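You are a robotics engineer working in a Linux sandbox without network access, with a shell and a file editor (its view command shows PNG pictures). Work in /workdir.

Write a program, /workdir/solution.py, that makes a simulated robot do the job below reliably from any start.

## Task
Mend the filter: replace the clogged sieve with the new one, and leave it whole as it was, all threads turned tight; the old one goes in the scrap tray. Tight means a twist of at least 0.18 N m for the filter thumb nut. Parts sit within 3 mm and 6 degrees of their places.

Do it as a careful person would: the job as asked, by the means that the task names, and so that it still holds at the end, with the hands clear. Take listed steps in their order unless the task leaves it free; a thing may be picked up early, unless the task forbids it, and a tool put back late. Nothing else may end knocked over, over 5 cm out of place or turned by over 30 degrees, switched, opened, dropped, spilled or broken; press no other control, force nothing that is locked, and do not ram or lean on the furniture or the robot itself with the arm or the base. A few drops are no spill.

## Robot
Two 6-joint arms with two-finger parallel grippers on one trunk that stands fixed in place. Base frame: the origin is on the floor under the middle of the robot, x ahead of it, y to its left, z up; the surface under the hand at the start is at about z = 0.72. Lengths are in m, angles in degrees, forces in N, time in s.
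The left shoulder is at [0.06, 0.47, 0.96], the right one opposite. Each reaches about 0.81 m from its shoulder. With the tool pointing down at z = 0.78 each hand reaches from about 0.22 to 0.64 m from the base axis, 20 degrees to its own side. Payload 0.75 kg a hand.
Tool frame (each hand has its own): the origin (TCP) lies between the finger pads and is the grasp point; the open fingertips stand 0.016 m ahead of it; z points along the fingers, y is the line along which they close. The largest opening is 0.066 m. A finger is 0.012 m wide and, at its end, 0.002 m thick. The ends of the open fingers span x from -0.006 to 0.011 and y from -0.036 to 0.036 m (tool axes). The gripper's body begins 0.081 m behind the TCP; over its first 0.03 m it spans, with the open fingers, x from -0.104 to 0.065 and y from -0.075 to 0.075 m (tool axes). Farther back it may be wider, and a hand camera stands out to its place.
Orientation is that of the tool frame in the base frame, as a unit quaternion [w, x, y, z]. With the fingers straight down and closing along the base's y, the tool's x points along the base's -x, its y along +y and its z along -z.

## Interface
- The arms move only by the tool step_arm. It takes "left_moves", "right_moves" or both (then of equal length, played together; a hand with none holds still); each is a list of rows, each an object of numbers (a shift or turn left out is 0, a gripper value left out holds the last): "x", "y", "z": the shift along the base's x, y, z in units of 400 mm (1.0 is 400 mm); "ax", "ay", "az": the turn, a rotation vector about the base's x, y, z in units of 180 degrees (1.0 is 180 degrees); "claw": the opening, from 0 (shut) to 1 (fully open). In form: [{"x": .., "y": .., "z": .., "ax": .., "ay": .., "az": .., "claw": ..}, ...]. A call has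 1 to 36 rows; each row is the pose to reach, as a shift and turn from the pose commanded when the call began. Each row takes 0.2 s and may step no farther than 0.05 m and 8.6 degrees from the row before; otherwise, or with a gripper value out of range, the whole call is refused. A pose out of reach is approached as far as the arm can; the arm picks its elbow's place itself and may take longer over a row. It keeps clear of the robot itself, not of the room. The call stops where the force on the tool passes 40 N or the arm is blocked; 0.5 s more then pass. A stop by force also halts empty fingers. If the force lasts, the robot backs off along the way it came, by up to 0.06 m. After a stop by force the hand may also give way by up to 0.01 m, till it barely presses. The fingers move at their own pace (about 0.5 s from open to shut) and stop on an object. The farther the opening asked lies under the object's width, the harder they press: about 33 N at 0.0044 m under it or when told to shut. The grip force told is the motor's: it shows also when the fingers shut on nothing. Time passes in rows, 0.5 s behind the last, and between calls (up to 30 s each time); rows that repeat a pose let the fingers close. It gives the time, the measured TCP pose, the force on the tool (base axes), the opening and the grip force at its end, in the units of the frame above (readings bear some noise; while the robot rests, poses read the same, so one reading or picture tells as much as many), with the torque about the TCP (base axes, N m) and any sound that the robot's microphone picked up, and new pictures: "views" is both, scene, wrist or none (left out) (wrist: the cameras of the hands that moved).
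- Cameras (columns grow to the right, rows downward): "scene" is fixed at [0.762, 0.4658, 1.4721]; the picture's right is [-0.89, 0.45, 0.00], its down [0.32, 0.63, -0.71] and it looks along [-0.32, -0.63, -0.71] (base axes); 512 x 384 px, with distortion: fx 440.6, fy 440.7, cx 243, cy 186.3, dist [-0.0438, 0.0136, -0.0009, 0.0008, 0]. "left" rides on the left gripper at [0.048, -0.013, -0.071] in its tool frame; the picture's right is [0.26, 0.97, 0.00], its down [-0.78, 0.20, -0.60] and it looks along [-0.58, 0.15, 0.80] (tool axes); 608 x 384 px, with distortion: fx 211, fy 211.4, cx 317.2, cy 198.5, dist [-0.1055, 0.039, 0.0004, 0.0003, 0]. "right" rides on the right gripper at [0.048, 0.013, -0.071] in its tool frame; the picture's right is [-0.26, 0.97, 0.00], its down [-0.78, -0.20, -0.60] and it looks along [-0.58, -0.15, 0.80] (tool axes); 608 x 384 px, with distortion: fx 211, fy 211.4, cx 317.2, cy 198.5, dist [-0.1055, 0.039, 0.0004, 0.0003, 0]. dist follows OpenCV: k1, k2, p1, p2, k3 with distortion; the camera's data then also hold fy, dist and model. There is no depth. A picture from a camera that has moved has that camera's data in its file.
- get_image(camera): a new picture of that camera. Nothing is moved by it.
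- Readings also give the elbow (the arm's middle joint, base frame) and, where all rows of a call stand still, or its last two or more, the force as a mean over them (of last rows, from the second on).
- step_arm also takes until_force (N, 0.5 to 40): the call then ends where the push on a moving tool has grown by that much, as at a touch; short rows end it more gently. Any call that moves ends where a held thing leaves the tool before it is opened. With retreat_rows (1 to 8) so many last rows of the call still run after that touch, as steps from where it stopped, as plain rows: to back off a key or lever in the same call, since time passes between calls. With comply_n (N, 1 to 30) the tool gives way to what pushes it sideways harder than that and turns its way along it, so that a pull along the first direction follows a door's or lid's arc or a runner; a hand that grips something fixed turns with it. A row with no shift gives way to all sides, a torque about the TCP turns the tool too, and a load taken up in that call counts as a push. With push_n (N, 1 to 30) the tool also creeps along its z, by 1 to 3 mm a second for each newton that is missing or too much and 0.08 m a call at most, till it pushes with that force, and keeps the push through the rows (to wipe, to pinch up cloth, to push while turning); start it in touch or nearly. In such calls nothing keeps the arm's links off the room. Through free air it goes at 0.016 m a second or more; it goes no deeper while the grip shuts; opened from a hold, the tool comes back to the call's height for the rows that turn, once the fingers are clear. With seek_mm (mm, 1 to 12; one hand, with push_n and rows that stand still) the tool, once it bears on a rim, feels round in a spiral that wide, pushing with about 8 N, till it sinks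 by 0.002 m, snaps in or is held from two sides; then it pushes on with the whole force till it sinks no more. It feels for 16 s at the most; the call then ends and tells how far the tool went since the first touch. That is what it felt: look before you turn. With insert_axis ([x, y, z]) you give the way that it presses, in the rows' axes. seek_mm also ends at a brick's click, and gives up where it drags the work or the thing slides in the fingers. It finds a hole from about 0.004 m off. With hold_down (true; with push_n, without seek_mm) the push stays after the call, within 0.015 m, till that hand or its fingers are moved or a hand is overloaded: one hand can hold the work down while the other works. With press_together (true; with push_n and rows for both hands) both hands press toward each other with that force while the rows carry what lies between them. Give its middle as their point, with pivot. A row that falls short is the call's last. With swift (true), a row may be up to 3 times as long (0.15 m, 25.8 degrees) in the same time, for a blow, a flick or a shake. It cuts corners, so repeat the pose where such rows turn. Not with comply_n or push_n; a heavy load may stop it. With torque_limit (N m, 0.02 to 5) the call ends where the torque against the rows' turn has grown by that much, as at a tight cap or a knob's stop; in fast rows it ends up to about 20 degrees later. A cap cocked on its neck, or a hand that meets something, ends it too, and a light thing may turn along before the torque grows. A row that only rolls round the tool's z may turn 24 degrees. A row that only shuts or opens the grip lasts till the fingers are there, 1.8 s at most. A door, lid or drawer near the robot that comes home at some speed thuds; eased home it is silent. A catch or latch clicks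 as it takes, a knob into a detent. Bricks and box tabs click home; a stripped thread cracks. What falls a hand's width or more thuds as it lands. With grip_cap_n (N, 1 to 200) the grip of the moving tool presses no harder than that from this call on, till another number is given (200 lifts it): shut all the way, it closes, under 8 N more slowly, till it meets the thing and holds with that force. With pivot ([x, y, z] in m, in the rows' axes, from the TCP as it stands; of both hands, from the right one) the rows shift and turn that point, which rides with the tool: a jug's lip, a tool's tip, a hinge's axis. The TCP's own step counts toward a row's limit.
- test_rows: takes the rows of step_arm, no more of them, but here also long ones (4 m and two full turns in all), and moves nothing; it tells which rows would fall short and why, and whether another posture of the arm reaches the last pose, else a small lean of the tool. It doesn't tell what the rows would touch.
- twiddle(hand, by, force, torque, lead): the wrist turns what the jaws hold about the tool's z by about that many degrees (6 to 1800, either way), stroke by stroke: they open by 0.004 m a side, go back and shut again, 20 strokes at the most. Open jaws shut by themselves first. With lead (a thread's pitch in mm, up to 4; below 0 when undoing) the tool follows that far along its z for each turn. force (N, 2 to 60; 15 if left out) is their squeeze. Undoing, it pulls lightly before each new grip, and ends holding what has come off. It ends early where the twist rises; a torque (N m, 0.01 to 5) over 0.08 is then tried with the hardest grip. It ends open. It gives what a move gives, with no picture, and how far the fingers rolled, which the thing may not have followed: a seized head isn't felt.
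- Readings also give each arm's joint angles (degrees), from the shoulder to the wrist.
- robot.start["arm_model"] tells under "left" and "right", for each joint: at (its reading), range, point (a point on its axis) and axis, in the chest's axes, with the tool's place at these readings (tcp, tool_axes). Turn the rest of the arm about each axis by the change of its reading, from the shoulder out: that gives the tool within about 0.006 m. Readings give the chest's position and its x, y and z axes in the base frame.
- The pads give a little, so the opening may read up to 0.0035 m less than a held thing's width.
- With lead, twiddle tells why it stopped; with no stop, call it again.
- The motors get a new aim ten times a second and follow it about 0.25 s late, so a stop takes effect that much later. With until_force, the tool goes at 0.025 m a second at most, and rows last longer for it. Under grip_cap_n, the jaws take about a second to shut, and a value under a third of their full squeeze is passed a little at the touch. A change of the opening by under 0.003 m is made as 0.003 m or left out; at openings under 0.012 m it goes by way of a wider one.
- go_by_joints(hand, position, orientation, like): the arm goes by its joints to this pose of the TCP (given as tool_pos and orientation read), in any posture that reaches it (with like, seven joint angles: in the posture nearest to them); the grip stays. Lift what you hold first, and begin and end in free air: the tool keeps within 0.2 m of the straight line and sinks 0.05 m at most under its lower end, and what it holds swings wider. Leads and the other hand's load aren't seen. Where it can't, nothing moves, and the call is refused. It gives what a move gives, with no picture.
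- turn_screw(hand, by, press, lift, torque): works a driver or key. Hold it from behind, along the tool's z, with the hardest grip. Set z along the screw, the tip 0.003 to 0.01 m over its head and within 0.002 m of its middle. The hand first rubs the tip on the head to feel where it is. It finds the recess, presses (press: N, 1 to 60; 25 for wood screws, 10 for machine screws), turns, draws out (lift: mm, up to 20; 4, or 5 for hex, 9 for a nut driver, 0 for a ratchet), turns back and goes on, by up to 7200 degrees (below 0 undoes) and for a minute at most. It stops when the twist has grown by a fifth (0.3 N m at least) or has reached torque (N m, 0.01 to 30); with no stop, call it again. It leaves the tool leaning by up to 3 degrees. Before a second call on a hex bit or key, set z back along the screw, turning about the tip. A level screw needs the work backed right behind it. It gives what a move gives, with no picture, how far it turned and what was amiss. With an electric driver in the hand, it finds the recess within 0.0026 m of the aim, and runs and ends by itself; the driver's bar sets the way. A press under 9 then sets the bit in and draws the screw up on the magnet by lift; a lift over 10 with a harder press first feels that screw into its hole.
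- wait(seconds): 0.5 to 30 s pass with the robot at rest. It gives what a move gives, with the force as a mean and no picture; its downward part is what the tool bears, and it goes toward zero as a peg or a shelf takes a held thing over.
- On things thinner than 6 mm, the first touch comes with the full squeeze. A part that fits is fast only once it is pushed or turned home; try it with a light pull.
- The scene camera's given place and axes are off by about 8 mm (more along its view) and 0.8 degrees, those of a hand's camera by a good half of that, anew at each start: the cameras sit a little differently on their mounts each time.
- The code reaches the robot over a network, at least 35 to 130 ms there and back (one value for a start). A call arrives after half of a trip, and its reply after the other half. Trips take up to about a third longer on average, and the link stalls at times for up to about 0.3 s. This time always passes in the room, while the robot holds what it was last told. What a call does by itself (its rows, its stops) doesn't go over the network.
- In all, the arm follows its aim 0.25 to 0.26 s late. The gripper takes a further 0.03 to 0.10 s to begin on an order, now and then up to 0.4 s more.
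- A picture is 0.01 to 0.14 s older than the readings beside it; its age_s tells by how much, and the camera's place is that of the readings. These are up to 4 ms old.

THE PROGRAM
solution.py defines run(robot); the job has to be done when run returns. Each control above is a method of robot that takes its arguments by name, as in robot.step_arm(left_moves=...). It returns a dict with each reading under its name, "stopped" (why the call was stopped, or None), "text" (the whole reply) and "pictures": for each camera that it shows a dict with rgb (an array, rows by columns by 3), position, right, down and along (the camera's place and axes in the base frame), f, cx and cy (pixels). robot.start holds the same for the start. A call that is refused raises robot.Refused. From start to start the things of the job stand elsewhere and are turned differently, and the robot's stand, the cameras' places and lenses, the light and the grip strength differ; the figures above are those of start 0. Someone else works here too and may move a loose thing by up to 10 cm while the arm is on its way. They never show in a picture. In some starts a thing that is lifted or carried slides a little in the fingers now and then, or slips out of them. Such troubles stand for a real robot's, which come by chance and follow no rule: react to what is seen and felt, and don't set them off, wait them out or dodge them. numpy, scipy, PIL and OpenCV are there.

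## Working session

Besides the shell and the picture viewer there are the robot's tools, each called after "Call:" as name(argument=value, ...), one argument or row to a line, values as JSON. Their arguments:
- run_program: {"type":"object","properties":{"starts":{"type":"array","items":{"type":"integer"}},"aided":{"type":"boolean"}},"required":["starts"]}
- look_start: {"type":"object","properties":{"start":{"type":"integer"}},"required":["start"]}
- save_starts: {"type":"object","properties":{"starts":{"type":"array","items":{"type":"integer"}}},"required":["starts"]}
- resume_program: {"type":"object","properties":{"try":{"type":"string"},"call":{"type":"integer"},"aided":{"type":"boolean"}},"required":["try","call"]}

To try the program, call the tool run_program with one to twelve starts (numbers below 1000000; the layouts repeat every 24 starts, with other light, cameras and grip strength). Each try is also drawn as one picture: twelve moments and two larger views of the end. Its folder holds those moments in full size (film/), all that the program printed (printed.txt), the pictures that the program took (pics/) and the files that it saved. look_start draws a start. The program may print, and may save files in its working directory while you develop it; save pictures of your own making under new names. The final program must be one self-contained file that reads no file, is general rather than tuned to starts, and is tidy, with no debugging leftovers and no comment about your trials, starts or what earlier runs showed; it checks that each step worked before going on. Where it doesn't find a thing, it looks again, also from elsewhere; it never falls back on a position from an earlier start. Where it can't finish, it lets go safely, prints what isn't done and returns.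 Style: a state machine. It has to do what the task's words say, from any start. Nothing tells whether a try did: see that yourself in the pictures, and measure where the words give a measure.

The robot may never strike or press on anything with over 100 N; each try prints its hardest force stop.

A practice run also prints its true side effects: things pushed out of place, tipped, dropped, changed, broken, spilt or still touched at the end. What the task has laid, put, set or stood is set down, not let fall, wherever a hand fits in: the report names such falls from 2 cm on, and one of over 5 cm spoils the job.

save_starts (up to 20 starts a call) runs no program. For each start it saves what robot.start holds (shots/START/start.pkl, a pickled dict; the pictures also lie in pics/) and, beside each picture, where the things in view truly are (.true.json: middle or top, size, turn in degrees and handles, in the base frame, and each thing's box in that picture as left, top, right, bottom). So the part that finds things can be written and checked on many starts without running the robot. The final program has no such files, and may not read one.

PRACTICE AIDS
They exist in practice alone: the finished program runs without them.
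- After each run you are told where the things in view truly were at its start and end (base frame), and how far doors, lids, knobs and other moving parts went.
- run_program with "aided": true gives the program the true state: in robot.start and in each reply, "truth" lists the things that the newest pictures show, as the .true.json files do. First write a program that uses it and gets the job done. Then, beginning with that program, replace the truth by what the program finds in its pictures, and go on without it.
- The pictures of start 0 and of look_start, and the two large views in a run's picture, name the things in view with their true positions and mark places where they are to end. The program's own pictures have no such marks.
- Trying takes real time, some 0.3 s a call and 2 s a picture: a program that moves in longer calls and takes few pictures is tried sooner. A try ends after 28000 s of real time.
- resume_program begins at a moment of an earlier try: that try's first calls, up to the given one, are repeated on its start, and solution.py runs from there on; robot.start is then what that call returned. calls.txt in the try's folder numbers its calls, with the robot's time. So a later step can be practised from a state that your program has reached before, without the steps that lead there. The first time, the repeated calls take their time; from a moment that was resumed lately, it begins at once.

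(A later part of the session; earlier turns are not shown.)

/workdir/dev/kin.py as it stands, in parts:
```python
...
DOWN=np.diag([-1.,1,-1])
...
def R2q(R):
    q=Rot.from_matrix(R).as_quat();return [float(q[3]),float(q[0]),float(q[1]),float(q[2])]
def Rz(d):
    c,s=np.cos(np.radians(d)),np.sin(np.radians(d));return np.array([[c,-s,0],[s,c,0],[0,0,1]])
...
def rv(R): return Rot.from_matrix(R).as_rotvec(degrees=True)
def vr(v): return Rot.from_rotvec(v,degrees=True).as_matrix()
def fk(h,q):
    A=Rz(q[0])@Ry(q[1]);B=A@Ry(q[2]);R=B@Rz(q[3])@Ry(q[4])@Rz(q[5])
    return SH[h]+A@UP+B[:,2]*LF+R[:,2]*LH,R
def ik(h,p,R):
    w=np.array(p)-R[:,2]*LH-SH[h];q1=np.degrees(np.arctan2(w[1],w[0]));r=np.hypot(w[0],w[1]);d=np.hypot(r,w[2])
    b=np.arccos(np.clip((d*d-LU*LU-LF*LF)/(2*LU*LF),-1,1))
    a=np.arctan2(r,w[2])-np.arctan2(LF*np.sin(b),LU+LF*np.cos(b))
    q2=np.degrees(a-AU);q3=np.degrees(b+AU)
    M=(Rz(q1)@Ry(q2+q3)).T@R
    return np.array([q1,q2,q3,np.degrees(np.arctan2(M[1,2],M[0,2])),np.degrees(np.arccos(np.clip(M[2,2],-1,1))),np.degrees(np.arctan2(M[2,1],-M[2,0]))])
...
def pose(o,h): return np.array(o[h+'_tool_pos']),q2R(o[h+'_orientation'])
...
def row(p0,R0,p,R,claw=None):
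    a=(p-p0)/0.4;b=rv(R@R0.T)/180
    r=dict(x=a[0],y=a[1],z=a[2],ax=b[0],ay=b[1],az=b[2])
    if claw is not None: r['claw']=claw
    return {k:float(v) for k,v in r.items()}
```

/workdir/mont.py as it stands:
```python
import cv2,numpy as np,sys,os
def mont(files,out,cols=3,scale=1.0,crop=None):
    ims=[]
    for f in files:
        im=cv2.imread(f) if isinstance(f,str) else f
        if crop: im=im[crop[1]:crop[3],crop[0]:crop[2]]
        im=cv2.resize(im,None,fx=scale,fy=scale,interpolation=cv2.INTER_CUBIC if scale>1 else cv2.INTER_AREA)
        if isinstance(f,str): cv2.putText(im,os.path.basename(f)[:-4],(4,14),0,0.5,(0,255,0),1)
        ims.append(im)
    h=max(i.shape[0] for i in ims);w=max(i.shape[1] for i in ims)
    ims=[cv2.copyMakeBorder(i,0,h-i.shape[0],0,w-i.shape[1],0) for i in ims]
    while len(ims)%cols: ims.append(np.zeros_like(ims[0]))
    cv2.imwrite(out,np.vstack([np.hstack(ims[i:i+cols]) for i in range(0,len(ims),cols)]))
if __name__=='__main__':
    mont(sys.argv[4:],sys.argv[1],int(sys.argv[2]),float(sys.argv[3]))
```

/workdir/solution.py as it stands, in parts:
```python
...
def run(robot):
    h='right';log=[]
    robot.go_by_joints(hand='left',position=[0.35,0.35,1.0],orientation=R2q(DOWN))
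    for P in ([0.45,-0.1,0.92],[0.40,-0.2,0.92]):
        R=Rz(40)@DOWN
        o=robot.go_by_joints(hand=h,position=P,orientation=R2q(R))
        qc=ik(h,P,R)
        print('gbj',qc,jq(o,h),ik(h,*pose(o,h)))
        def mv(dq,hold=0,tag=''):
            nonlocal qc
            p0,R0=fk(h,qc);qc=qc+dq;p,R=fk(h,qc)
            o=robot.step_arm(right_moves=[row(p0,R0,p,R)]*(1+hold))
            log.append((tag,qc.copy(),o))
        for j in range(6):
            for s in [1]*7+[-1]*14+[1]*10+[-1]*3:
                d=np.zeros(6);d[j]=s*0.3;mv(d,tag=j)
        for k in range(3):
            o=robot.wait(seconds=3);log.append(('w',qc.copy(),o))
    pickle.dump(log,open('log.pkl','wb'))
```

View /workdir/tmp/a.png

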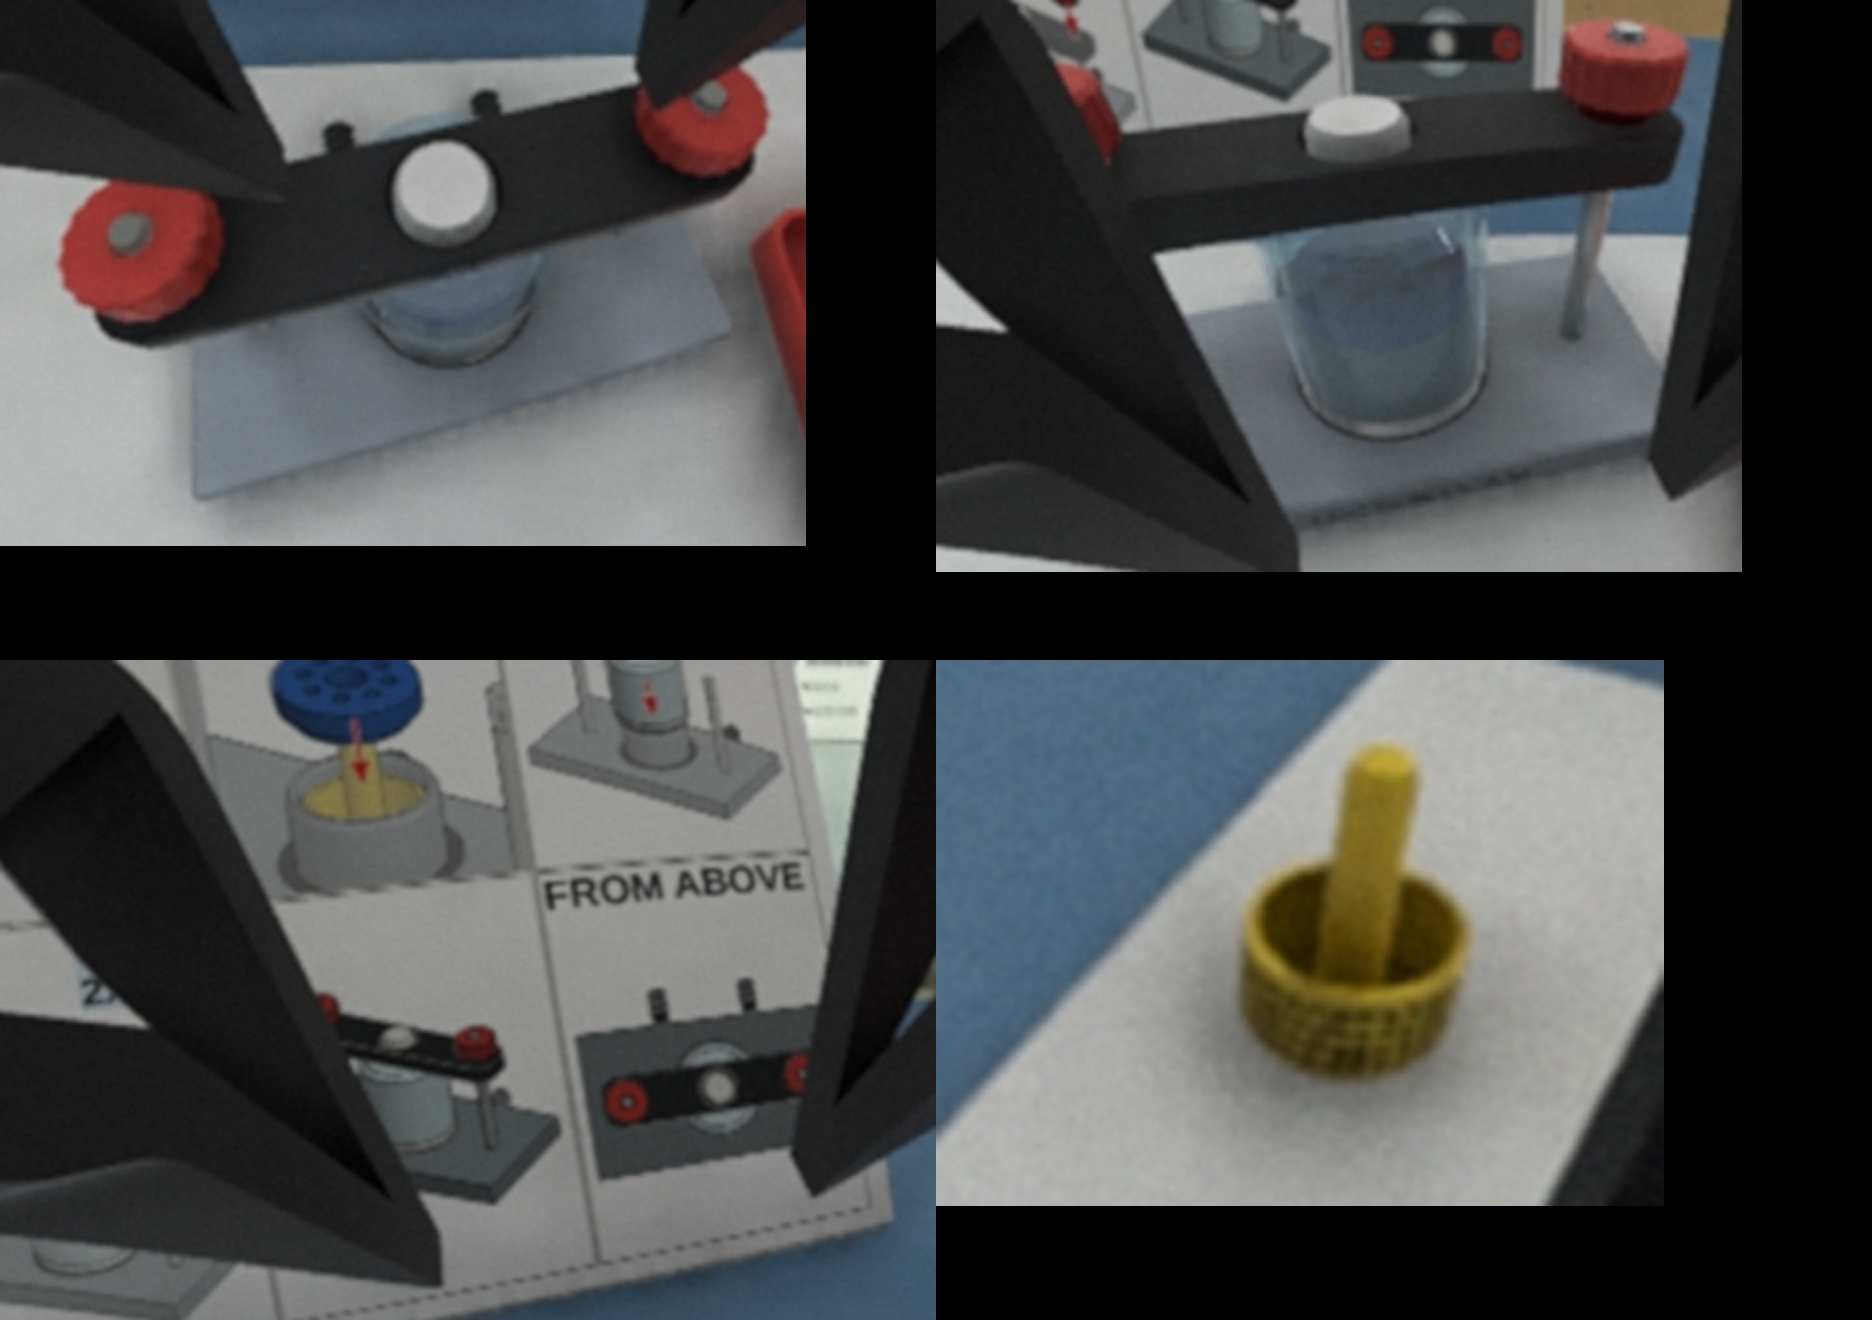

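```bash
cd /workdir; cat > dev/vis.py <<'EOF'
import cv2, json, pickle
from kin import *
FEAT={'red':(1,-.5,-.5),'blue':(-.5,-.5,1),'yellow':(.5,.5,-1),'dark':(-.33,-.33,-.33),'light':(.33,.33,.33)}
FID={k:i for i,k in enumerate(FEAT)}; FW=np.array(list(FEAT.values()))
def T(R=np.eye(3),p=(0,0,0)):
    M=np.eye(4);M[:3,:3]=R;M[:3,3]=p;return M
def inv(M): return T(M[:3,:3].T,-M[:3,:3].T@M[:3,3])
def app(M,X): return X@M[:3,:3].T+M[:3,3]
def unit(v): return v/np.maximum(np.linalg.norm(v,axis=-1,keepdims=True),1e-12)
class View:
    def __init__(s,pic):
        s.rgb=np.asarray(pic['rgb'])
        s.f=np.array([pic['f'],pic.get('fy',pic['f'])]);s.c=np.array([pic['cx'],pic['cy']]);s.d=np.array(pic.get('dist',[0]*5),float)
        U,_,V=np.linalg.svd(np.array([pic['right'],pic['down'],pic['along']]).T)
        s.read=T(U@V,pic['position'])
        im=s.rgb.astype(np.float32);b=cv2.blur(im,(5,5)).reshape(-1,3)
        g=b[b.min(1)>0.72*b.max(1)];l=g.sum(1);lo,hi=np.percentile(l,[70,95])
        s.white=np.median(g[(l>=lo)&(l<=hi)],axis=0)
        s.im=cv2.GaussianBlur(im/s.white,(0,0),0.6);s.h,s.w=s.im.shape[:2]
    def px(s,X):
        x=X[...,:2]/np.maximum(X[...,2:],1e-3);r=(x*x).sum(-1,keepdims=True);k1,k2,p1,p2,k3=s.d
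        a,b=x[...,:1],x[...,1:]
        y=x*(1+r*(k1+r*(k2+r*k3)))+np.concatenate([2*p1*a*b+p2*(r+2*a*a),p1*(r+2*b*b)+2*p2*a*b],-1)
        return y*s.f+s.c
    def ray(s,uv):
        uv=np.asarray(uv,float);x=np.concatenate([(uv-s.c)/s.f,np.ones(uv.shape[:-1]+(1,))],-1)
        for _ in range(15): x[...,:2]+=(uv-s.px(x))/s.f
        return unit(x)
    def at(s,uv):
        uv=uv.astype(np.float32);return cv2.remap(s.im,uv[...,0],uv[...,1],cv2.INTER_CUBIC,borderMode=cv2.BORDER_REPLICATE)
def circle(r,c=(0,0),n=40):
    a=(np.arange(n)+.5)*2*np.pi/n;return np.c_[c[0]+r*np.cos(a),c[1]+r*np.sin(a)]
def rrect(a,b,r,n=4):
    P=[]
    for k,(sx,sy) in enumerate([(1,1),(-1,1),(-1,-1),(1,-1)]):
        for t in np.linspace(0,np.pi/2,n)+k*np.pi/2: P.append((sx*(a-r)+r*np.cos(t),sy*(b-r)+r*np.sin(t)))
    return np.array(P)
class Prism:
    def __init__(s,outline,z0,z1,far=None,near=None,foot=None,side=None,solid=True,step=0.003,name=''):
        s.o=outline;s.z0=z0;s.z1=z1;s.far=far;s.near=near;s.foot=foot;s.side=side;s.solid=solid;s.step=step;s.name=name
        e=np.roll(outline,-1,0)-outline;s.t=unit(e);s.n=np.c_[s.t[:,1],-s.t[:,0]];s.off=(s.n*outline).sum(1)
        k=np.maximum(1,np.round(np.linalg.norm(e,axis=1)/step)).astype(int);s.idx=np.repeat(np.arange(len(k)),k)
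        s.pts=outline[s.idx]+e[s.idx]*np.concatenate([(np.arange(m)+.5)/m for m in k])[:,None]
        s.N=np.r_[np.c_[s.n,np.zeros(len(e))],[[0,0,1],[0,0,-1]]];s.D=np.r_[s.off,z1,-z0]
    def edges(s,eye):
        front=s.n@eye[:2]>s.off;f=front[s.idx];out=[];z=lambda A,v:np.c_[A,np.full(len(A),v)]
        for sel,h,ft,nm in((~f,s.z1,s.far,'far'),(f,s.z1,s.near,'near'),(f,s.z0,s.foot,'foot')):
            if ft and sel.any(): out.append((z(s.pts[sel],h),z(s.t[s.idx[sel]],0),z(s.n[s.idx[sel]],0),ft,s.name+'.'+nm))
        if s.side:
            zs=np.arange(s.z0+s.step/2,s.z1,s.step)
            for i in np.nonzero(front!=np.roll(front,1))[0]:
                out.append((np.c_[np.tile(s.o[i],(len(zs),1)),zs],np.tile([0,0,1.],(len(zs),1)),z(np.tile(s.n[i]+s.n[i-1],(len(zs),1)),0),s.side,s.name+'.side'))
        return out
    def hides(s,eye,X,grow):
        a=s.N@eye-s.D-grow;b=(X-eye)@s.N.T
        with np.errstate(divide='ignore',invalid='ignore'): t=-a/b
        return np.where(b<0,t,0).max(1)<np.minimum(np.where(b>=0,t,1).min(1),1-0.0015/np.linalg.norm(X-eye,axis=1))
def finger_mask(v):
    m=(cv2.GaussianBlur(v.im,(0,0),1.5).max(2)<0.42).astype(np.uint8);return m
def sample(v,prisms,M,mask=None):
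    eye=inv(M)[:3,3];P=[];Tn=[];O=[];F=[];G=[]
    for p in prisms:
        for X,t,o,ft,nm in p.edges(eye):
            ok=np.ones(len(X),bool)
            for q in prisms:
                if q is not p and q.solid: ok&=~q.hides(eye,X+o*0.0005,0.0)
            P.append(X[ok]);Tn.append(t[ok]);O.append(o[ok]);F+=[FID[ft]]*ok.sum();G+=[nm]*ok.sum()
    P,Tn,O=map(np.concatenate,(P,Tn,O));F=np.array(F);G=np.array(G)
    u=v.px(app(M,P));t=unit(v.px(app(M,P+1e-4*Tn))-u);n=np.c_[t[:,1],-t[:,0]]
    n*=np.sign(((v.px(app(M,P+1e-4*O))-u)*n).sum(1))[:,None]
    ok=(u[:,0]>4)&(u[:,0]<v.w-5)&(u[:,1]>4)&(u[:,1]<v.h-5)&(app(M,P)[:,2]>0.02)
    if mask is not None:
        i=np.clip(np.round(u).astype(int),0,[v.w-1,v.h-1]);ok&=mask[i[:,1],i[:,0]]==0
    return P[ok],u[ok],n[ok],F[ok],G[ok]
def search(v,u,n,F,w):
    s=np.arange(-w-1,w+1.01,0.5)
    pr=(v.at(u[:,None]+n[:,None]*s[None,:,None])*FW[F][:,None]).sum(2)
    g=pr[:,:-2]-pr[:,2:];s=s[1:-1]
    peak=(g[:,1:-1]>=g[:,:-2])&(g[:,1:-1]>=g[:,2:])
    k=(np.where(peak,np.sqrt(np.maximum(g[:,1:-1],0)),0)*np.exp(-0.5*(s[1:-1]/w)**2)).argmax(1)+1
    i=np.arange(len(u));a,b,c=g[i,k-1],g[i,k],g[i,k+1]
    return s[k]+0.5*np.clip(0.5*(a-c)/np.minimum(a-2*b+c,-1e-6),-1,1),np.where(peak[i,k-1],b,0)
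def shift_search(v,u,n,F,w):
    d=np.arange(-w,w+1);gx=cv2.Sobel(v.im,cv2.CV_32F,1,0)/8;gy=cv2.Sobel(v.im,cv2.CV_32F,0,1)/8
    gx,gy=[cv2.copyMakeBorder(cv2.GaussianBlur(g,(0,0),1.5),w,w,w,w,0)@FW.T for g in (gx,gy)]
    S=np.zeros((2*w+1,2*w+1))
    for (x,y),(a,b),f in zip(np.round(u).astype(int),n,F):
        S+=np.clip(-(a*gx[y:y+2*w+1,x:x+2*w+1,f]+b*gy[y:y+2*w+1,x:x+2*w+1,f]),-0.01,0.03)
    k=np.unravel_index(S.argmax(),S.shape);return np.array([d[k[1]],d[k[0]]])
def twist(x): return T(Rot.from_rotvec(x[3:]).as_matrix(),x[:3])
def fit(v,prisms,M,mask=None,coarse=30,ws=(8,6,4,3,2,2,2)):
    if coarse:
        P,u,n,F,G=sample(v,prisms,M,None)
        d=shift_search(v,u,n,F,coarse);a=v.ray(u.mean(0));b=v.ray(u.mean(0)+d)
        M=T(Rot.from_rotvec(np.cross(a,b)).as_matrix())@M
    for w in ws:
        P,u,n,F,G=sample(v,prisms,M,mask)
        d,g=search(v,u,n,F,w);u0=u
        J=np.stack([((v.px(app(M@twist(e*1e-5),P))-u)*n).sum(1)/1e-5 for e in np.eye(6)],1)
        W0=np.clip(g/0.06,0,1)*(g>0.012);x=np.zeros(6)
        for _ in range(6):
            r=d-J@x;W=W0/(1+(r/(0.25*w))**2)**2
            H=J.T@(J*W[:,None])+np.diag([1e4]*3+[1e2]*3);x=np.linalg.solve(H,J.T@(W*d))
        M=M@twist(x)
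    return M,dict(u=u,n=n,d=d,g=g,r=r,W=W,G=G,cov=np.linalg.inv(H),P=P,J=J)
def draw(v,I,sc=3,pad=25):
    u=I['u'];x0,y0=np.maximum(u.min(0)-pad,0).astype(int);x1,y1=(u.max(0)+pad).astype(int)
    im=cv2.resize(v.rgb[y0:y1,x0:x1,::-1].copy(),None,fx=sc,fy=sc,interpolation=cv2.INTER_CUBIC)
    for p,W in zip(u,I['W']):
        q=((p-[x0,y0]+.5)*sc-.5)*16;cv2.circle(im,(int(q[0]),int(q[1])),16,(0,255,0) if W>0.2 else (255,0,255),-1,cv2.LINE_AA,4)
    return im
def loadpic(base):
    p=json.load(open(base+'.json'));p['rgb']=cv2.imread(base+'.png')[:,:,::-1];return p
EOF
cat > dev/a2.py <<'EOF'
import sys;sys.path[:0]=['/workdir/dev','/workdir']
from vis import *
from mont import mont
def model():
    m=[Prism(rrect(.085,.045,.002,2),0,.014,far='dark',near='light',name='plate'),
       Prism(rrect(.075,.016,.010),.076,.088,far='dark',foot='dark',name='bar'),
       Prism(circle(.0105),.088,.092,far='light',foot='light',name='knob'),
       Prism(circle(.0285),.016,.070,name='dome')]
    for s in(-1,1):
        m.append(Prism(circle(.0135,(s*.06,0)),.092,.103,far='red',foot='red',side='red',name='nut'))
        m.append(Prism(circle(.0035,(s*.06,0)),.014,.076,name='stud'))
    return m
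log=pickle.load(open('/workdir/runs/003_start0/log.pkl','rb'))
H=T(Rz(-122),[.483,-.115,.728]);ims=[]
for o in log[:7]:
    v=View(o['pictures']['right']);mask=np.zeros((v.h,v.w),np.uint8)
    cv2.fillPoly(mask,[np.array([[248,174],[260,193],[225,384],[0,384],[0,280],[130,245]]),np.array([[386,138],[608,165],[608,384],[500,384],[386,165]])],1)
    M,I=fit(v,model(),inv(v.read)@H,mask)
    C=H@inv(M);p,R=pose(o,'right');tool=C@inv(v.read)@T(R,p)
    print('dcam',(C[:3,3]-v.read[:3,3])*1e3,'dtcp',(tool[:3,3]-p)*1e3,'rot',rv(C[:3,:3]@v.read[:3,:3].T),(I['W']>.2).mean().round(2),np.sqrt(np.diag(I['cov']))[3:]*57*.5)
    print('    ',{str(g):round(float(np.median(I['r'][I['G']==g])),2) for g in np.unique(I['G'])})
    ims.append(draw(v,I,2))
mont(ims[:6],'/workdir/tmp/a.png',3)
EOF
python3 dev/a2.py
```

```text
dcam [-12.5604   2.3923  -1.7502] dtcp [-10.1539   1.2692   0.1021] rot [-1.1045 -1.8569  0.3091] 0.5 [0.0841 0.1466 0.0934]
     {'bar.far': 0.05, 'bar.foot': -2.16, 'knob.far': 0.22, 'knob.foot': -1.02, 'nut.far': -0.6, 'nut.foot': 0.02, 'nut.side': 0.55, 'plate.far': -0.04, 'plate.near': -2.45}
dcam [ 1.1661 -3.2748  2.1784] dtcp [-1.0949 -2.7231  0.8015] rot [ 0.5111  1.7982 -0.1188] 0.53 [0.0749 0.1017 0.0658]
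     {'bar.far': -0.08, 'bar.foot': -1.87, 'knob.far': 0.47, 'knob.foot': 1.72, 'nut.far': -0.08, 'nut.foot': -0.16, 'nut.side': 0.49, 'plate.far': -0.07, 'plate.near': -2.5}
dcam [ 2.6405 -3.8659  2.3415] dtcp [-0.3629 -3.2226  0.5911] rot [ 0.6702  2.2973 -0.3057] 0.51 [0.0716 0.0849 0.0592]
     {'bar.far': -0.21, 'bar.foot': -2.27, 'knob.far': 0.27, 'knob.foot': -2.42, 'nut.far': -0.03, 'nut.foot': -0.54, 'nut.side': 1.02, 'plate.far': 0.04}
dcam [ 0.2314 -0.4143  2.3298] dtcp [-2.2077 -0.7035  1.3609] rot [ 0.0554  1.6656 -0.6366] 0.6 [0.1573 0.096  0.0958]
     {'bar.far': -0.18, 'bar.foot': -0.05, 'knob.far': -0.7, 'knob.foot': -2.47, 'nut.far': 0.28, 'nut.foot': 0.18, 'nut.side': 1.11, 'plate.far': -0.34, 'plate.near': 0.12}
dcam [ 1.8307 -1.7688  0.784 ] dtcp [-1.0882 -2.1751 -0.4047] rot [ 0.0828  1.9527 -0.8707] 0.56 [0.0837 0.0789 0.1573]
     {'bar.far': -0.65, 'bar.foot': -0.05, 'knob.far': -0.14, 'knob.foot': -0.95, 'nut.far': -0.02, 'nut.foot': -0.62, 'nut.side': -0.15, 'plate.far': -0.01, 'plate.near': 0.42}
dcam [-1.0487 -0.0987  1.6592] dtcp [-3.1458 -0.545   0.9422] rot [-0.1181  1.4331 -0.5469] 0.66 [0.1902 0.1024 0.1072]
     {'bar.far': -0.05, 'bar.foot': -0.04, 'knob.far': -0.27, 'knob.foot': -2.05, 'nut.far': 0.25, 'nut.foot': 0.35, 'nut.side': 0.38, 'plate.far': -0.17, 'plate.near': 0.06}
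dcam [ 2.4016 -8.0116  1.9132] dtcp [-1.7928 -6.1323 -0.9447] rot [1.4311 3.5463 0.2316] 0.48 [0.0953 0.098  0.0657]
     {'bar.far': -0.85, 'bar.foot': -0.81, 'knob.far': -0.49, 'knob.foot': -2.49, 'nut.far': -0.08, 'nut.foot': -0.19, 'nut.side': 1.06, 'plate.far': 0.04, 'plate.near': -0.07}
```

View /workdir/tmp/a.png

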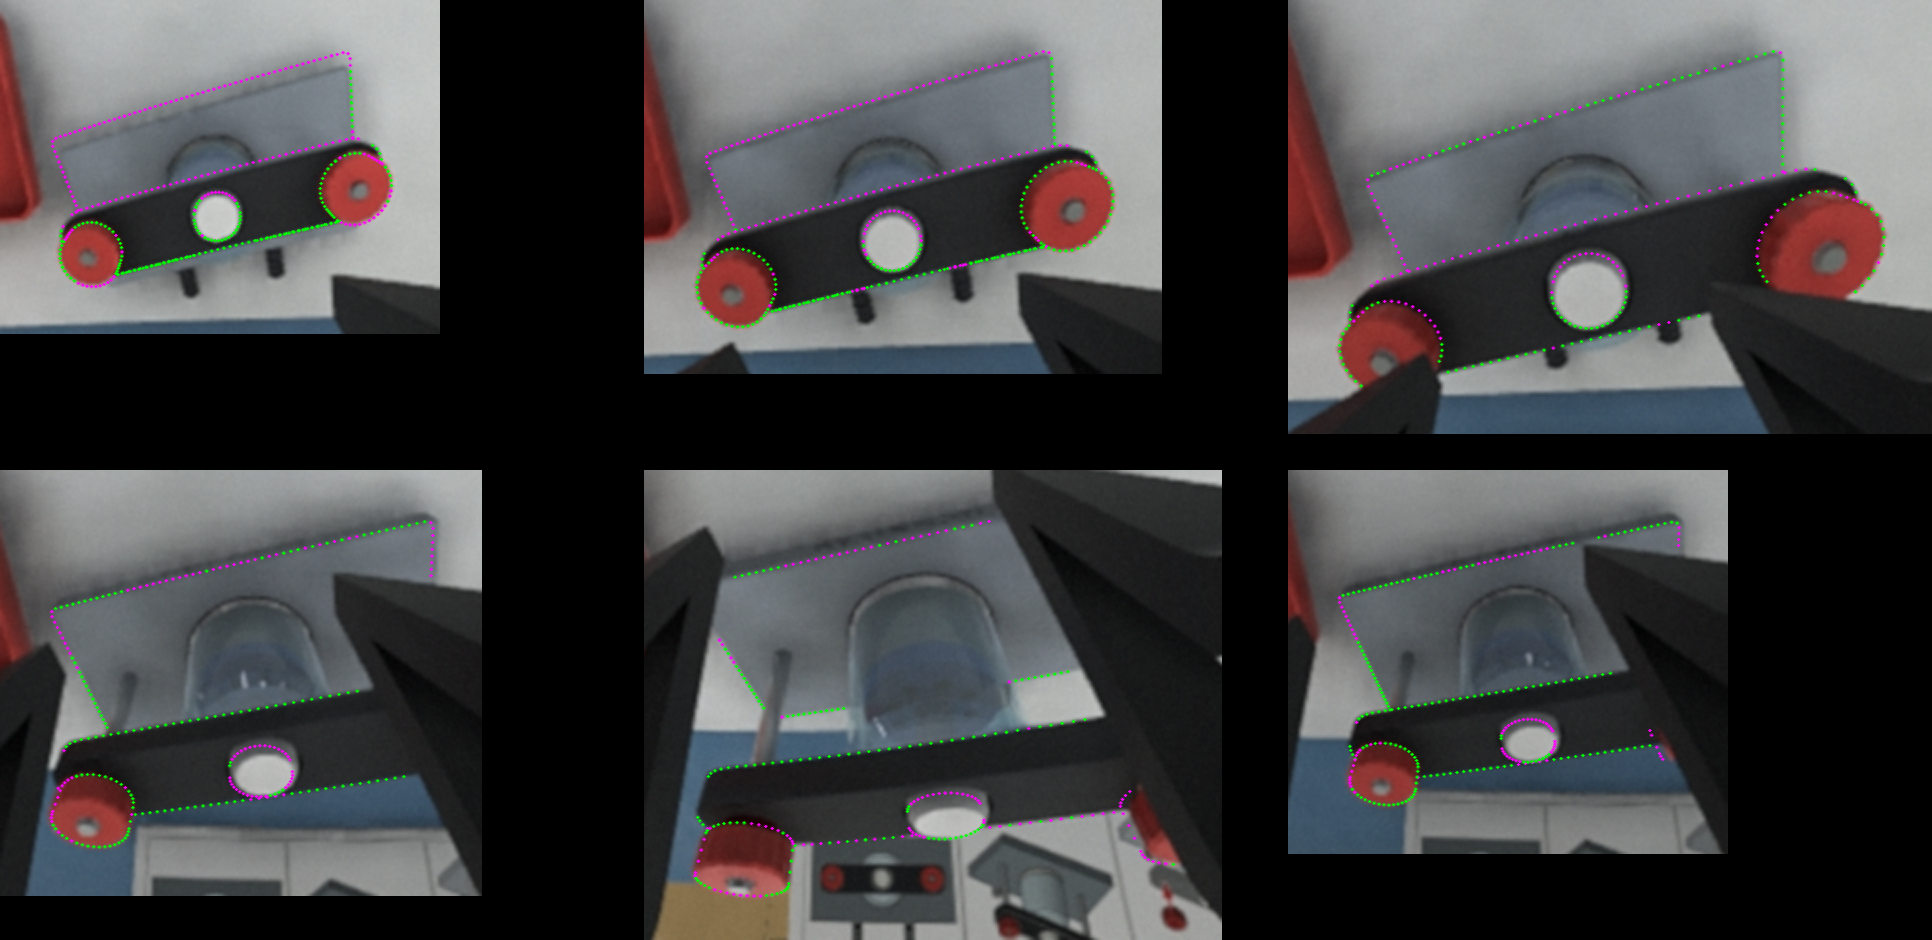

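```bash
cd /workdir; cat > dev/arm0.py <<'EOF'
from kin import *
import pickle
LOG=[]
class Arm:
    def __init__(s,robot,h):
        s.r=robot;s.h=h;s.o=robot.start;s.qc=s.q.copy()+np.array([0,-.7,-.4,0,0,0])*(robot.start['time_s']>0)
    @property
    def q(s): return ik(s.h,*pose(s.o,s.h))
    @property
    def p(s): return pose(s.o,s.h)[0]
    @property
    def R(s): return pose(s.o,s.h)[1]
    def send(s,qs,claw=None,tag='',**kw):
        p0,R0=fk(s.h,s.qc)
        o=s.r.step_arm(**{s.h+'_moves':[row(p0,R0,*fk(s.h,q),claw) for q in qs]},**kw)
        s.qc=np.array(qs[-1]);s.o=o;LOG.append((tag,s.h,s.qc.copy(),o))
        if o['stopped']: print('STOP',o['stopped']);s.sync()
        return o
    def sync(s): s.qc=s.q+np.array([0,-1.,-.5,0,0,0])
    def line(s,p,R,claw=None,speed=0.025,**kw):
        p0,R0=fk(s.h,s.qc);w=rv(R@R0.T)
        n=int(max(1,np.ceil(np.linalg.norm(p-p0)/speed),np.ceil(np.linalg.norm(w)/7)))
        return s.send([ik(s.h,p0+(p-p0)*i/n,vr(w*i/n)@R0) for i in range(1,n+1)],claw,**kw)
    def go(s,p,R,claw=None,n=2,speed=0.025,**kw):
        p=np.array(p,float);qt=ik(s.h,p,R);d=np.array([.35,.8,.4,.2,.2,.35]);b=np.array([0,-1.15,-.6,0,0,0])
        s.line(*fk(s.h,qt+b+d*np.clip((qt-s.q)/.5,-1,1)*.8),claw=claw,speed=speed,**(kw if n==0 else {}))
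        for i in range(n):
            e=qt-s.q;off=s.qc-s.q
            tgt=np.where(abs(e)>.15,s.qc+e+np.clip(b+np.sign(e)*d*.8-off,np.where(e>0,0,-9),np.where(e>0,9,0)),s.qc)
            s.send([tgt],**(kw if i==n-1 else {}))
        return s.o
    def grip(s,w,**kw): return s.send([s.qc]*4,claw=w/0.066,**kw)
    def say(s,t):
        o=s.o;h=s.h;print(t,'t',o['time_s'],'p',s.p,'q',s.q.round(1),'F',o[h+'_contact_force'],'M',o[h+'_moment'],'open',o[h+'_opening'],o[h+'_grip_force'])
    def look(s,tag=''):
        o=s.r.get_image(camera=s.h);LOG.append((tag,s.h,s.qc.copy(),o));return o
def truth(o,n):
    return [(t['centre'],t['yaw'],t['tilt']) for t in o['truth'] if n in t['name'] and 'centre' in t]
def brief(o): return ' / '.join(l for l in o['text'].split('\n') if not l.startswith(('left','right','chest','time')))
EOF
cat > solution.py <<'EOF'
import sys,pickle
sys.path.insert(0,'/workdir/dev')
from arm0 import *
def run(robot):
  try:
    robot.go_by_joints(hand='left',position=[0.35,0.35,1.0],orientation=R2q(DOWN))
    a=Arm(robot,'right')
    c,yaw,_=truth(robot.start,'dome')[0];c=np.array(c);u=Rz(yaw)[:,0]
    for s in (1,-1):
        n=c+s*0.06*u
        R=Rz(45)@DOWN
        a.go([n[0],n[1],0.89],R,1.0,views='wrist')
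        a.go([n[0],n[1],0.833],R,0.7,views='wrist');a.say('at')
        a.grip(0,views='wrist');a.say('gripped')
        if s==1: print(robot.test_rows(right_moves=[dict(x=0.0),dict(x=1.0)]))
        for k in range(4):
            o=robot.twiddle(hand='right',by=-360,force=30,lead=-1.0);a.o=o;a.say('tw');print(brief(o))
            o=a.look();print(truth(o,'nut'),truth(o,'housing'))
            if o.get('right_opening',1)<0.03: break
        a.sync()
        a.go(a.p+[0,0,0.04],a.R,views='wrist');print(truth(a.o,'nut'));a.say('up')
        break
  finally: pickle.dump(LOG,open('log.pkl','wb'))
EOF
```

```text
(no output)
```

Call:
run_program(
  starts=[13],
  aided=true,
)

```text
start 13: the program ran to its end; ended at 267 s after 20 calls; force stops 0; side effects: none; picture: runs/005_start13/film.png
truly, at the start (base frame, m): filter housing middle [0.385, -0.124, 0.78], turned -130.0 degrees; new sieve middle [0.542, 0.103, 0.755], turned -132.0 degrees; baffle ring middle [0.377, -0.117, 0.775], turned -130.0 degrees; filter dome middle [0.377, -0.117, 0.782], turned -130.0 degrees; clamp bar middle [0.377, -0.117, 0.81], turned -130.0 degrees; filter thumb nut middle [0.415, -0.071, 0.823], turned -130.0 degrees; filter thumb nut middle [0.339, -0.164, 0.823], turned -130.0 degrees; scrap tray top [0.251, -0.247, 0.732], turned -132.0 degrees; filter service board middle [0.381, -0.074, 0.724], turned -132.0 degrees; scrap tray middle [0.251, -0.247, 0.74], turned -132.0 degrees; filter leaflet middle [0.616, -0.279, 0.853], turned -131.0 degrees
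truly, at the end (base frame, m): filter housing middle [0.384, -0.125, 0.78], turned -130.0 degrees; new sieve middle [0.542, 0.103, 0.755], turned -132.0 degrees; baffle ring middle [0.376, -0.117, 0.775], turned -130.0 degrees; filter dome middle [0.376, -0.117, 0.782], turned -131.0 degrees; clamp bar middle [0.376, -0.117, 0.81], turned -131.0 degrees; filter thumb nut middle [0.415, -0.072, 0.823], turned -130.0 degrees; filter thumb nut middle [0.337, -0.163, 0.824], turned 19.0 degrees; scrap tray top [0.251, -0.247, 0.732], turned -132.0 degrees; filter service board middle [0.381, -0.074, 0.724], turned -132.0 degrees; scrap tray middle [0.251, -0.247, 0.74], turned -132.0 degrees; filter leaflet middle [0.616, -0.279, 0.853], turned -131.0 degrees
]}, {'name': 'filter dome', 'centre': [0.377, -0.117, 0.782], 'size': [0.057, 0.057, 0.076], 'yaw': -130.0, 'tilt': 0, 'foot_top_z': [0.744, 0.82]}, {'name': 'clamp bar', 'centre': [0.377, -0.117, 0.81], 'size': [0.15, 0.032, 0.012], 'yaw': -130.0, 'tilt': 0, 'foot_top_z': [0.804, 0.816]}, {'name': 'filter thumb nut', 'centre': [0.415, -0.071, 0.823], 'size': [0.028, 0.028, 0.015], 'yaw': -130.0, 'tilt': 0, 'foot_top_z': [0.816, 0.831]}, {'name': 'filter thumb nut', 'centre': [0.339, -0.164, 0.823], 'size': [0.028, 0.028, 0.015], 'yaw': -130.0, 'tilt': 0, 'foot_top_z': [0.816, 0.831]}, {'name': 'scrap tray', 'top': [0.251, -0.247, 0.732], 'size': [0.12, 0.1], 'yaw': -132.0}, {'name': 'filter service board', 'centre': [0.381, -0.074, 0.724], 'size': [0.58, 0.32, 0.008], 'yaw': -132.0, 'tilt': 0, 'foot_top_z': [0.72, 0.728]}, {'name': 'scrap tray', 'centre': [0.251, -0.247, 0.74], 'size': [0.13, 0.11, 0.025], 'yaw': -132.0, 'tilt': 0, 'foot_top_z': [0.728, 0.753]}, {'name': 'filter leaflet', 'centre': [0.616, -0.279,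 0.853], 'size': [0.42, 0.193, 0.265], 'yaw': -131.0, 'tilt': 0, 'foot_top_z': [0.72, 0.985]}], 'pictures': {}}
tw t 76.7 p [ 0.3421 -0.158   0.8187] q [  48.3   26.3  101.6   -1.2   52.9 -175.5] F [-0.3, 0.4, -1.0] M [0.03, -0.1, 0.02] open 0.066 0.1
fingers rolled: -152.0 / strokes: 5
[([0.415, -0.071, 0.823], -130.0, 0), ([0.338, -0.164, 0.824], 21.0, 0)] [([0.385, -0.125, 0.78], -130.0, 0)]
tw t 139.6 p [ 0.343  -0.1574  0.8068] q [  48.8   27.5  102.4   -2.7   50.2 -169.3] F [-1.0, 0.2, 3.1] M [0.08, -0.01, 0.07] open 0.066 0.1
fingers rolled: -3.0 / strokes: 3
[([0.415, -0.071, 0.823], -129.0, 0), ([0.338, -0.164, 0.824], 20.0, 0)] [([0.385, -0.125, 0.78], -130.0, 0)]
tw t 203.3 p [ 0.3424 -0.1541  0.7952] q [  49.6   29.7  101.3   -3.9   50.1 -176.1] F [0.5, -0.6, 2.5] M [-0.06, -0.02, 0.14] open 0.0658 0.0
fingers rolled: -3.0 / strokes: 3
[([0.415, -0.072, 0.823], -130.0, 0), ([0.338, -0.163, 0.824], 20.0, 0)] [([0.385, -0.125, 0.78], -130.0, 0)]
tw t 264.0 p [ 0.3449 -0.1527  0.7832] q [  51.7   31.7  100.8  -10.4   49.  -175.4] F [2.0, 1.7, 1.3] M [-0.03, 0.11, 0.06] open 0.066 0.0
fingers rolled: -1.0 / strokes: 2
[([0.415, -0.072, 0.823], -130.0, 0), ([0.337, -0.163, 0.824], 19.0, 0)] [([0.384, -0.125, 0.78], -130.0, 0)]
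[([0.415, -0.072, 0.823], -130.0, 0), ([0.337, -0.163, 0.824], 19.0, 0)]
up t 266.6 p [ 0.3399 -0.1526  0.8237] q [  52.4   26.4  100.7  -10.    54.4 -175.4] F [-4.9, -6.3, 1.4] M [-0.03, -0.06, 0.08] open 0.066 0.0
```

```bash
cd /workdir/runs/005_start13; cut -c1-700 printed.txt | head -5; cat calls.txt | tr '\n' ';'; python3 /workdir/mont.py /workdir/tmp/a.png 3 1 $(ls pics/*right.png | sed -n 2,7p)
```

```text
at t 9.1 p [ 0.3365 -0.1643  0.8314] q [ 47.8  23.4 103.5   0.2  53.5   2.6] F [-1.4, -1.9, 1.4] M [0.09, -0.05, 0.06] open 0.0461 0.0
gripped t 10.7 p [ 0.3369 -0.1646  0.8314] q [ 47.8  23.4 103.5  -0.1  53.5   2.7] F [-2.1, -3.1, 3.0] M [0.06, -0.13, -0.05] open 0.0255 32.9
{'stopped': None, 'text': 'right hand would fall short: row 2 (row 2: joint 2 at its end (1 is at the shoulder); short by 0.161 m and 0.0 degrees; no clear posture reaches the last pose from here)', 'right hand would fall short': 'row 2 (row 2: joint 2 at its end (1 is at the shoulder); short by 0.161 m and 0.0 degrees; no clear posture reaches the last pose from here)', 'truth': [{'name': 'filter housing', 'centre': [0.385, -0.124, 0.78], 'size': [0.17, 0.112, 0.105], 'yaw': -130.0, 'tilt': 0, 'foot_top_z': [0.728, 0.833]}, {'name': 'new sieve', 'centre': [0.542, 0.103, 0.755], 'size': [0.04, 0.04, 0.054], 'yaw': -132.0, 'tilt': 0, 'foot_top_z': [0.728, 0.782]}, {'name': 'baffle ring', 'cen
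tw t 76.7 p [ 0.3421 -0.158   0.8187] q [  48.3   26.3  101.6   -1.2   52.9 -175.5] F [-0.3, 0.4, -1.0] M [0.03, -0.1, 0.02] open 0.066 0.1
fingers rolled: -152.0 / strokes: 5
1 2.0 s go_by_joints;2 4.8 s step_arm;3 5.6 s step_arm;4 6.3 s step_arm;5 7.5 s step_arm;6 8.3 s step_arm;7 9.1 s step_arm;8 10.7 s step_arm;9 10.8 s test_rows;10 76.7 s twiddle;11 76.8 s get_image;12 139.6 s twiddle;13 139.7 s get_image;14 203.3 s twiddle;15 203.4 s get_image;16 264.0 s twiddle;17 264.1 s get_image;18 265.1 s step_arm;19 265.9 s step_arm;20 266.6 s step_arm;
```

View /workdir/tmp/a.png

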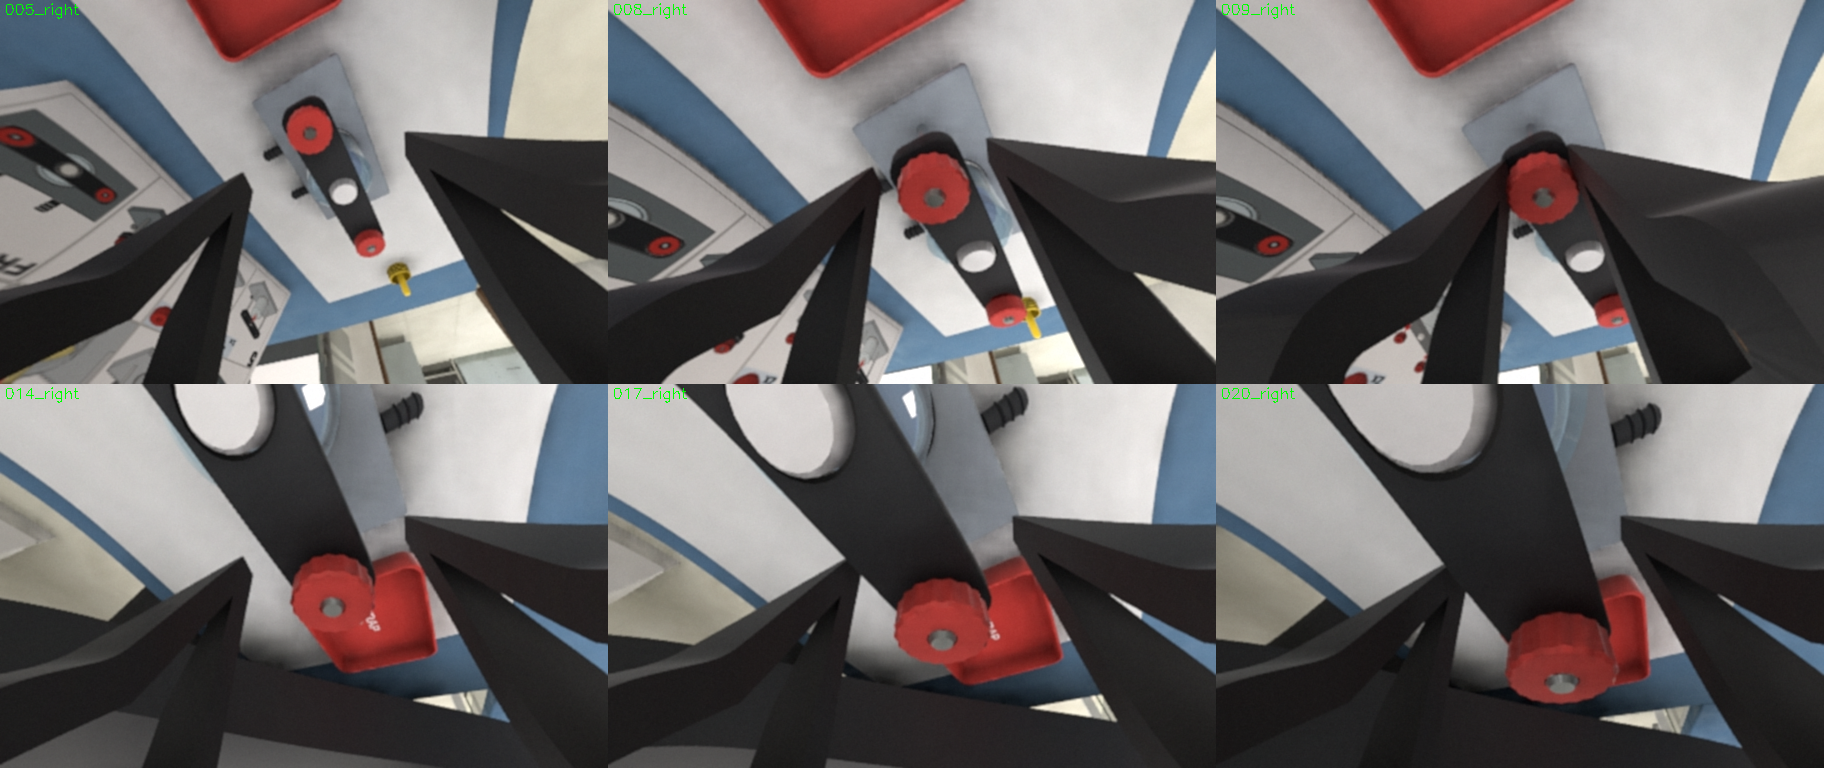

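```bash
cd /workdir; cat > solution.py <<'EOF'
import sys,pickle
sys.path.insert(0,'/workdir/dev')
from arm0 import *
def roll(a,to,**kw):
    n=int(np.ceil(abs(to-a.qc[5])/22));q0=a.qc.copy();qs=[]
    for i in range(1,n+1):
        q=q0.copy();q[5]+=(to-q0[5])*i/n;qs.append(q)
    return a.send(qs,**kw)
def run(robot):
  try:
    robot.go_by_joints(hand='left',position=[0.35,0.35,1.0],orientation=R2q(DOWN))
    a=Arm(robot,'right')
    c,yaw,_=truth(robot.start,'dome')[0];c=np.array(c);u=Rz(yaw)[:,0]
    n=c+0.06*u
    R=Rz(45)@DOWN
    a.go([n[0],n[1],0.88],R,1.0)
    a.go([n[0],n[1],0.836],R,0.65,n=3)
    for k in range(6):
        roll(a,160,claw=0.65)
        a.grip(0);a.say('gripped')
        for to in (140,60,-50,-160):
            o=roll(a,to,views='wrist' if to==-160 else 'none');print('  ',a.p,o['right_contact_force'],o['right_moment'],o['right_opening'],truth(o,'nut')[-1:],truth(o,'housing'))
        z=truth(o,'nut')[-1][0][2]
        if z>0.8385: break
        a.grip(0.043)
        p=np.array([n[0],n[1],z+0.013]);a.go(p,a.R)
    a.go(a.p+[0,0,0.03],a.R,views='wrist');print(truth(a.o,'nut'));a.say('up')
  finally: pickle.dump(LOG,open('log.pkl','wb'))
EOF
```

```text
(no output)
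```

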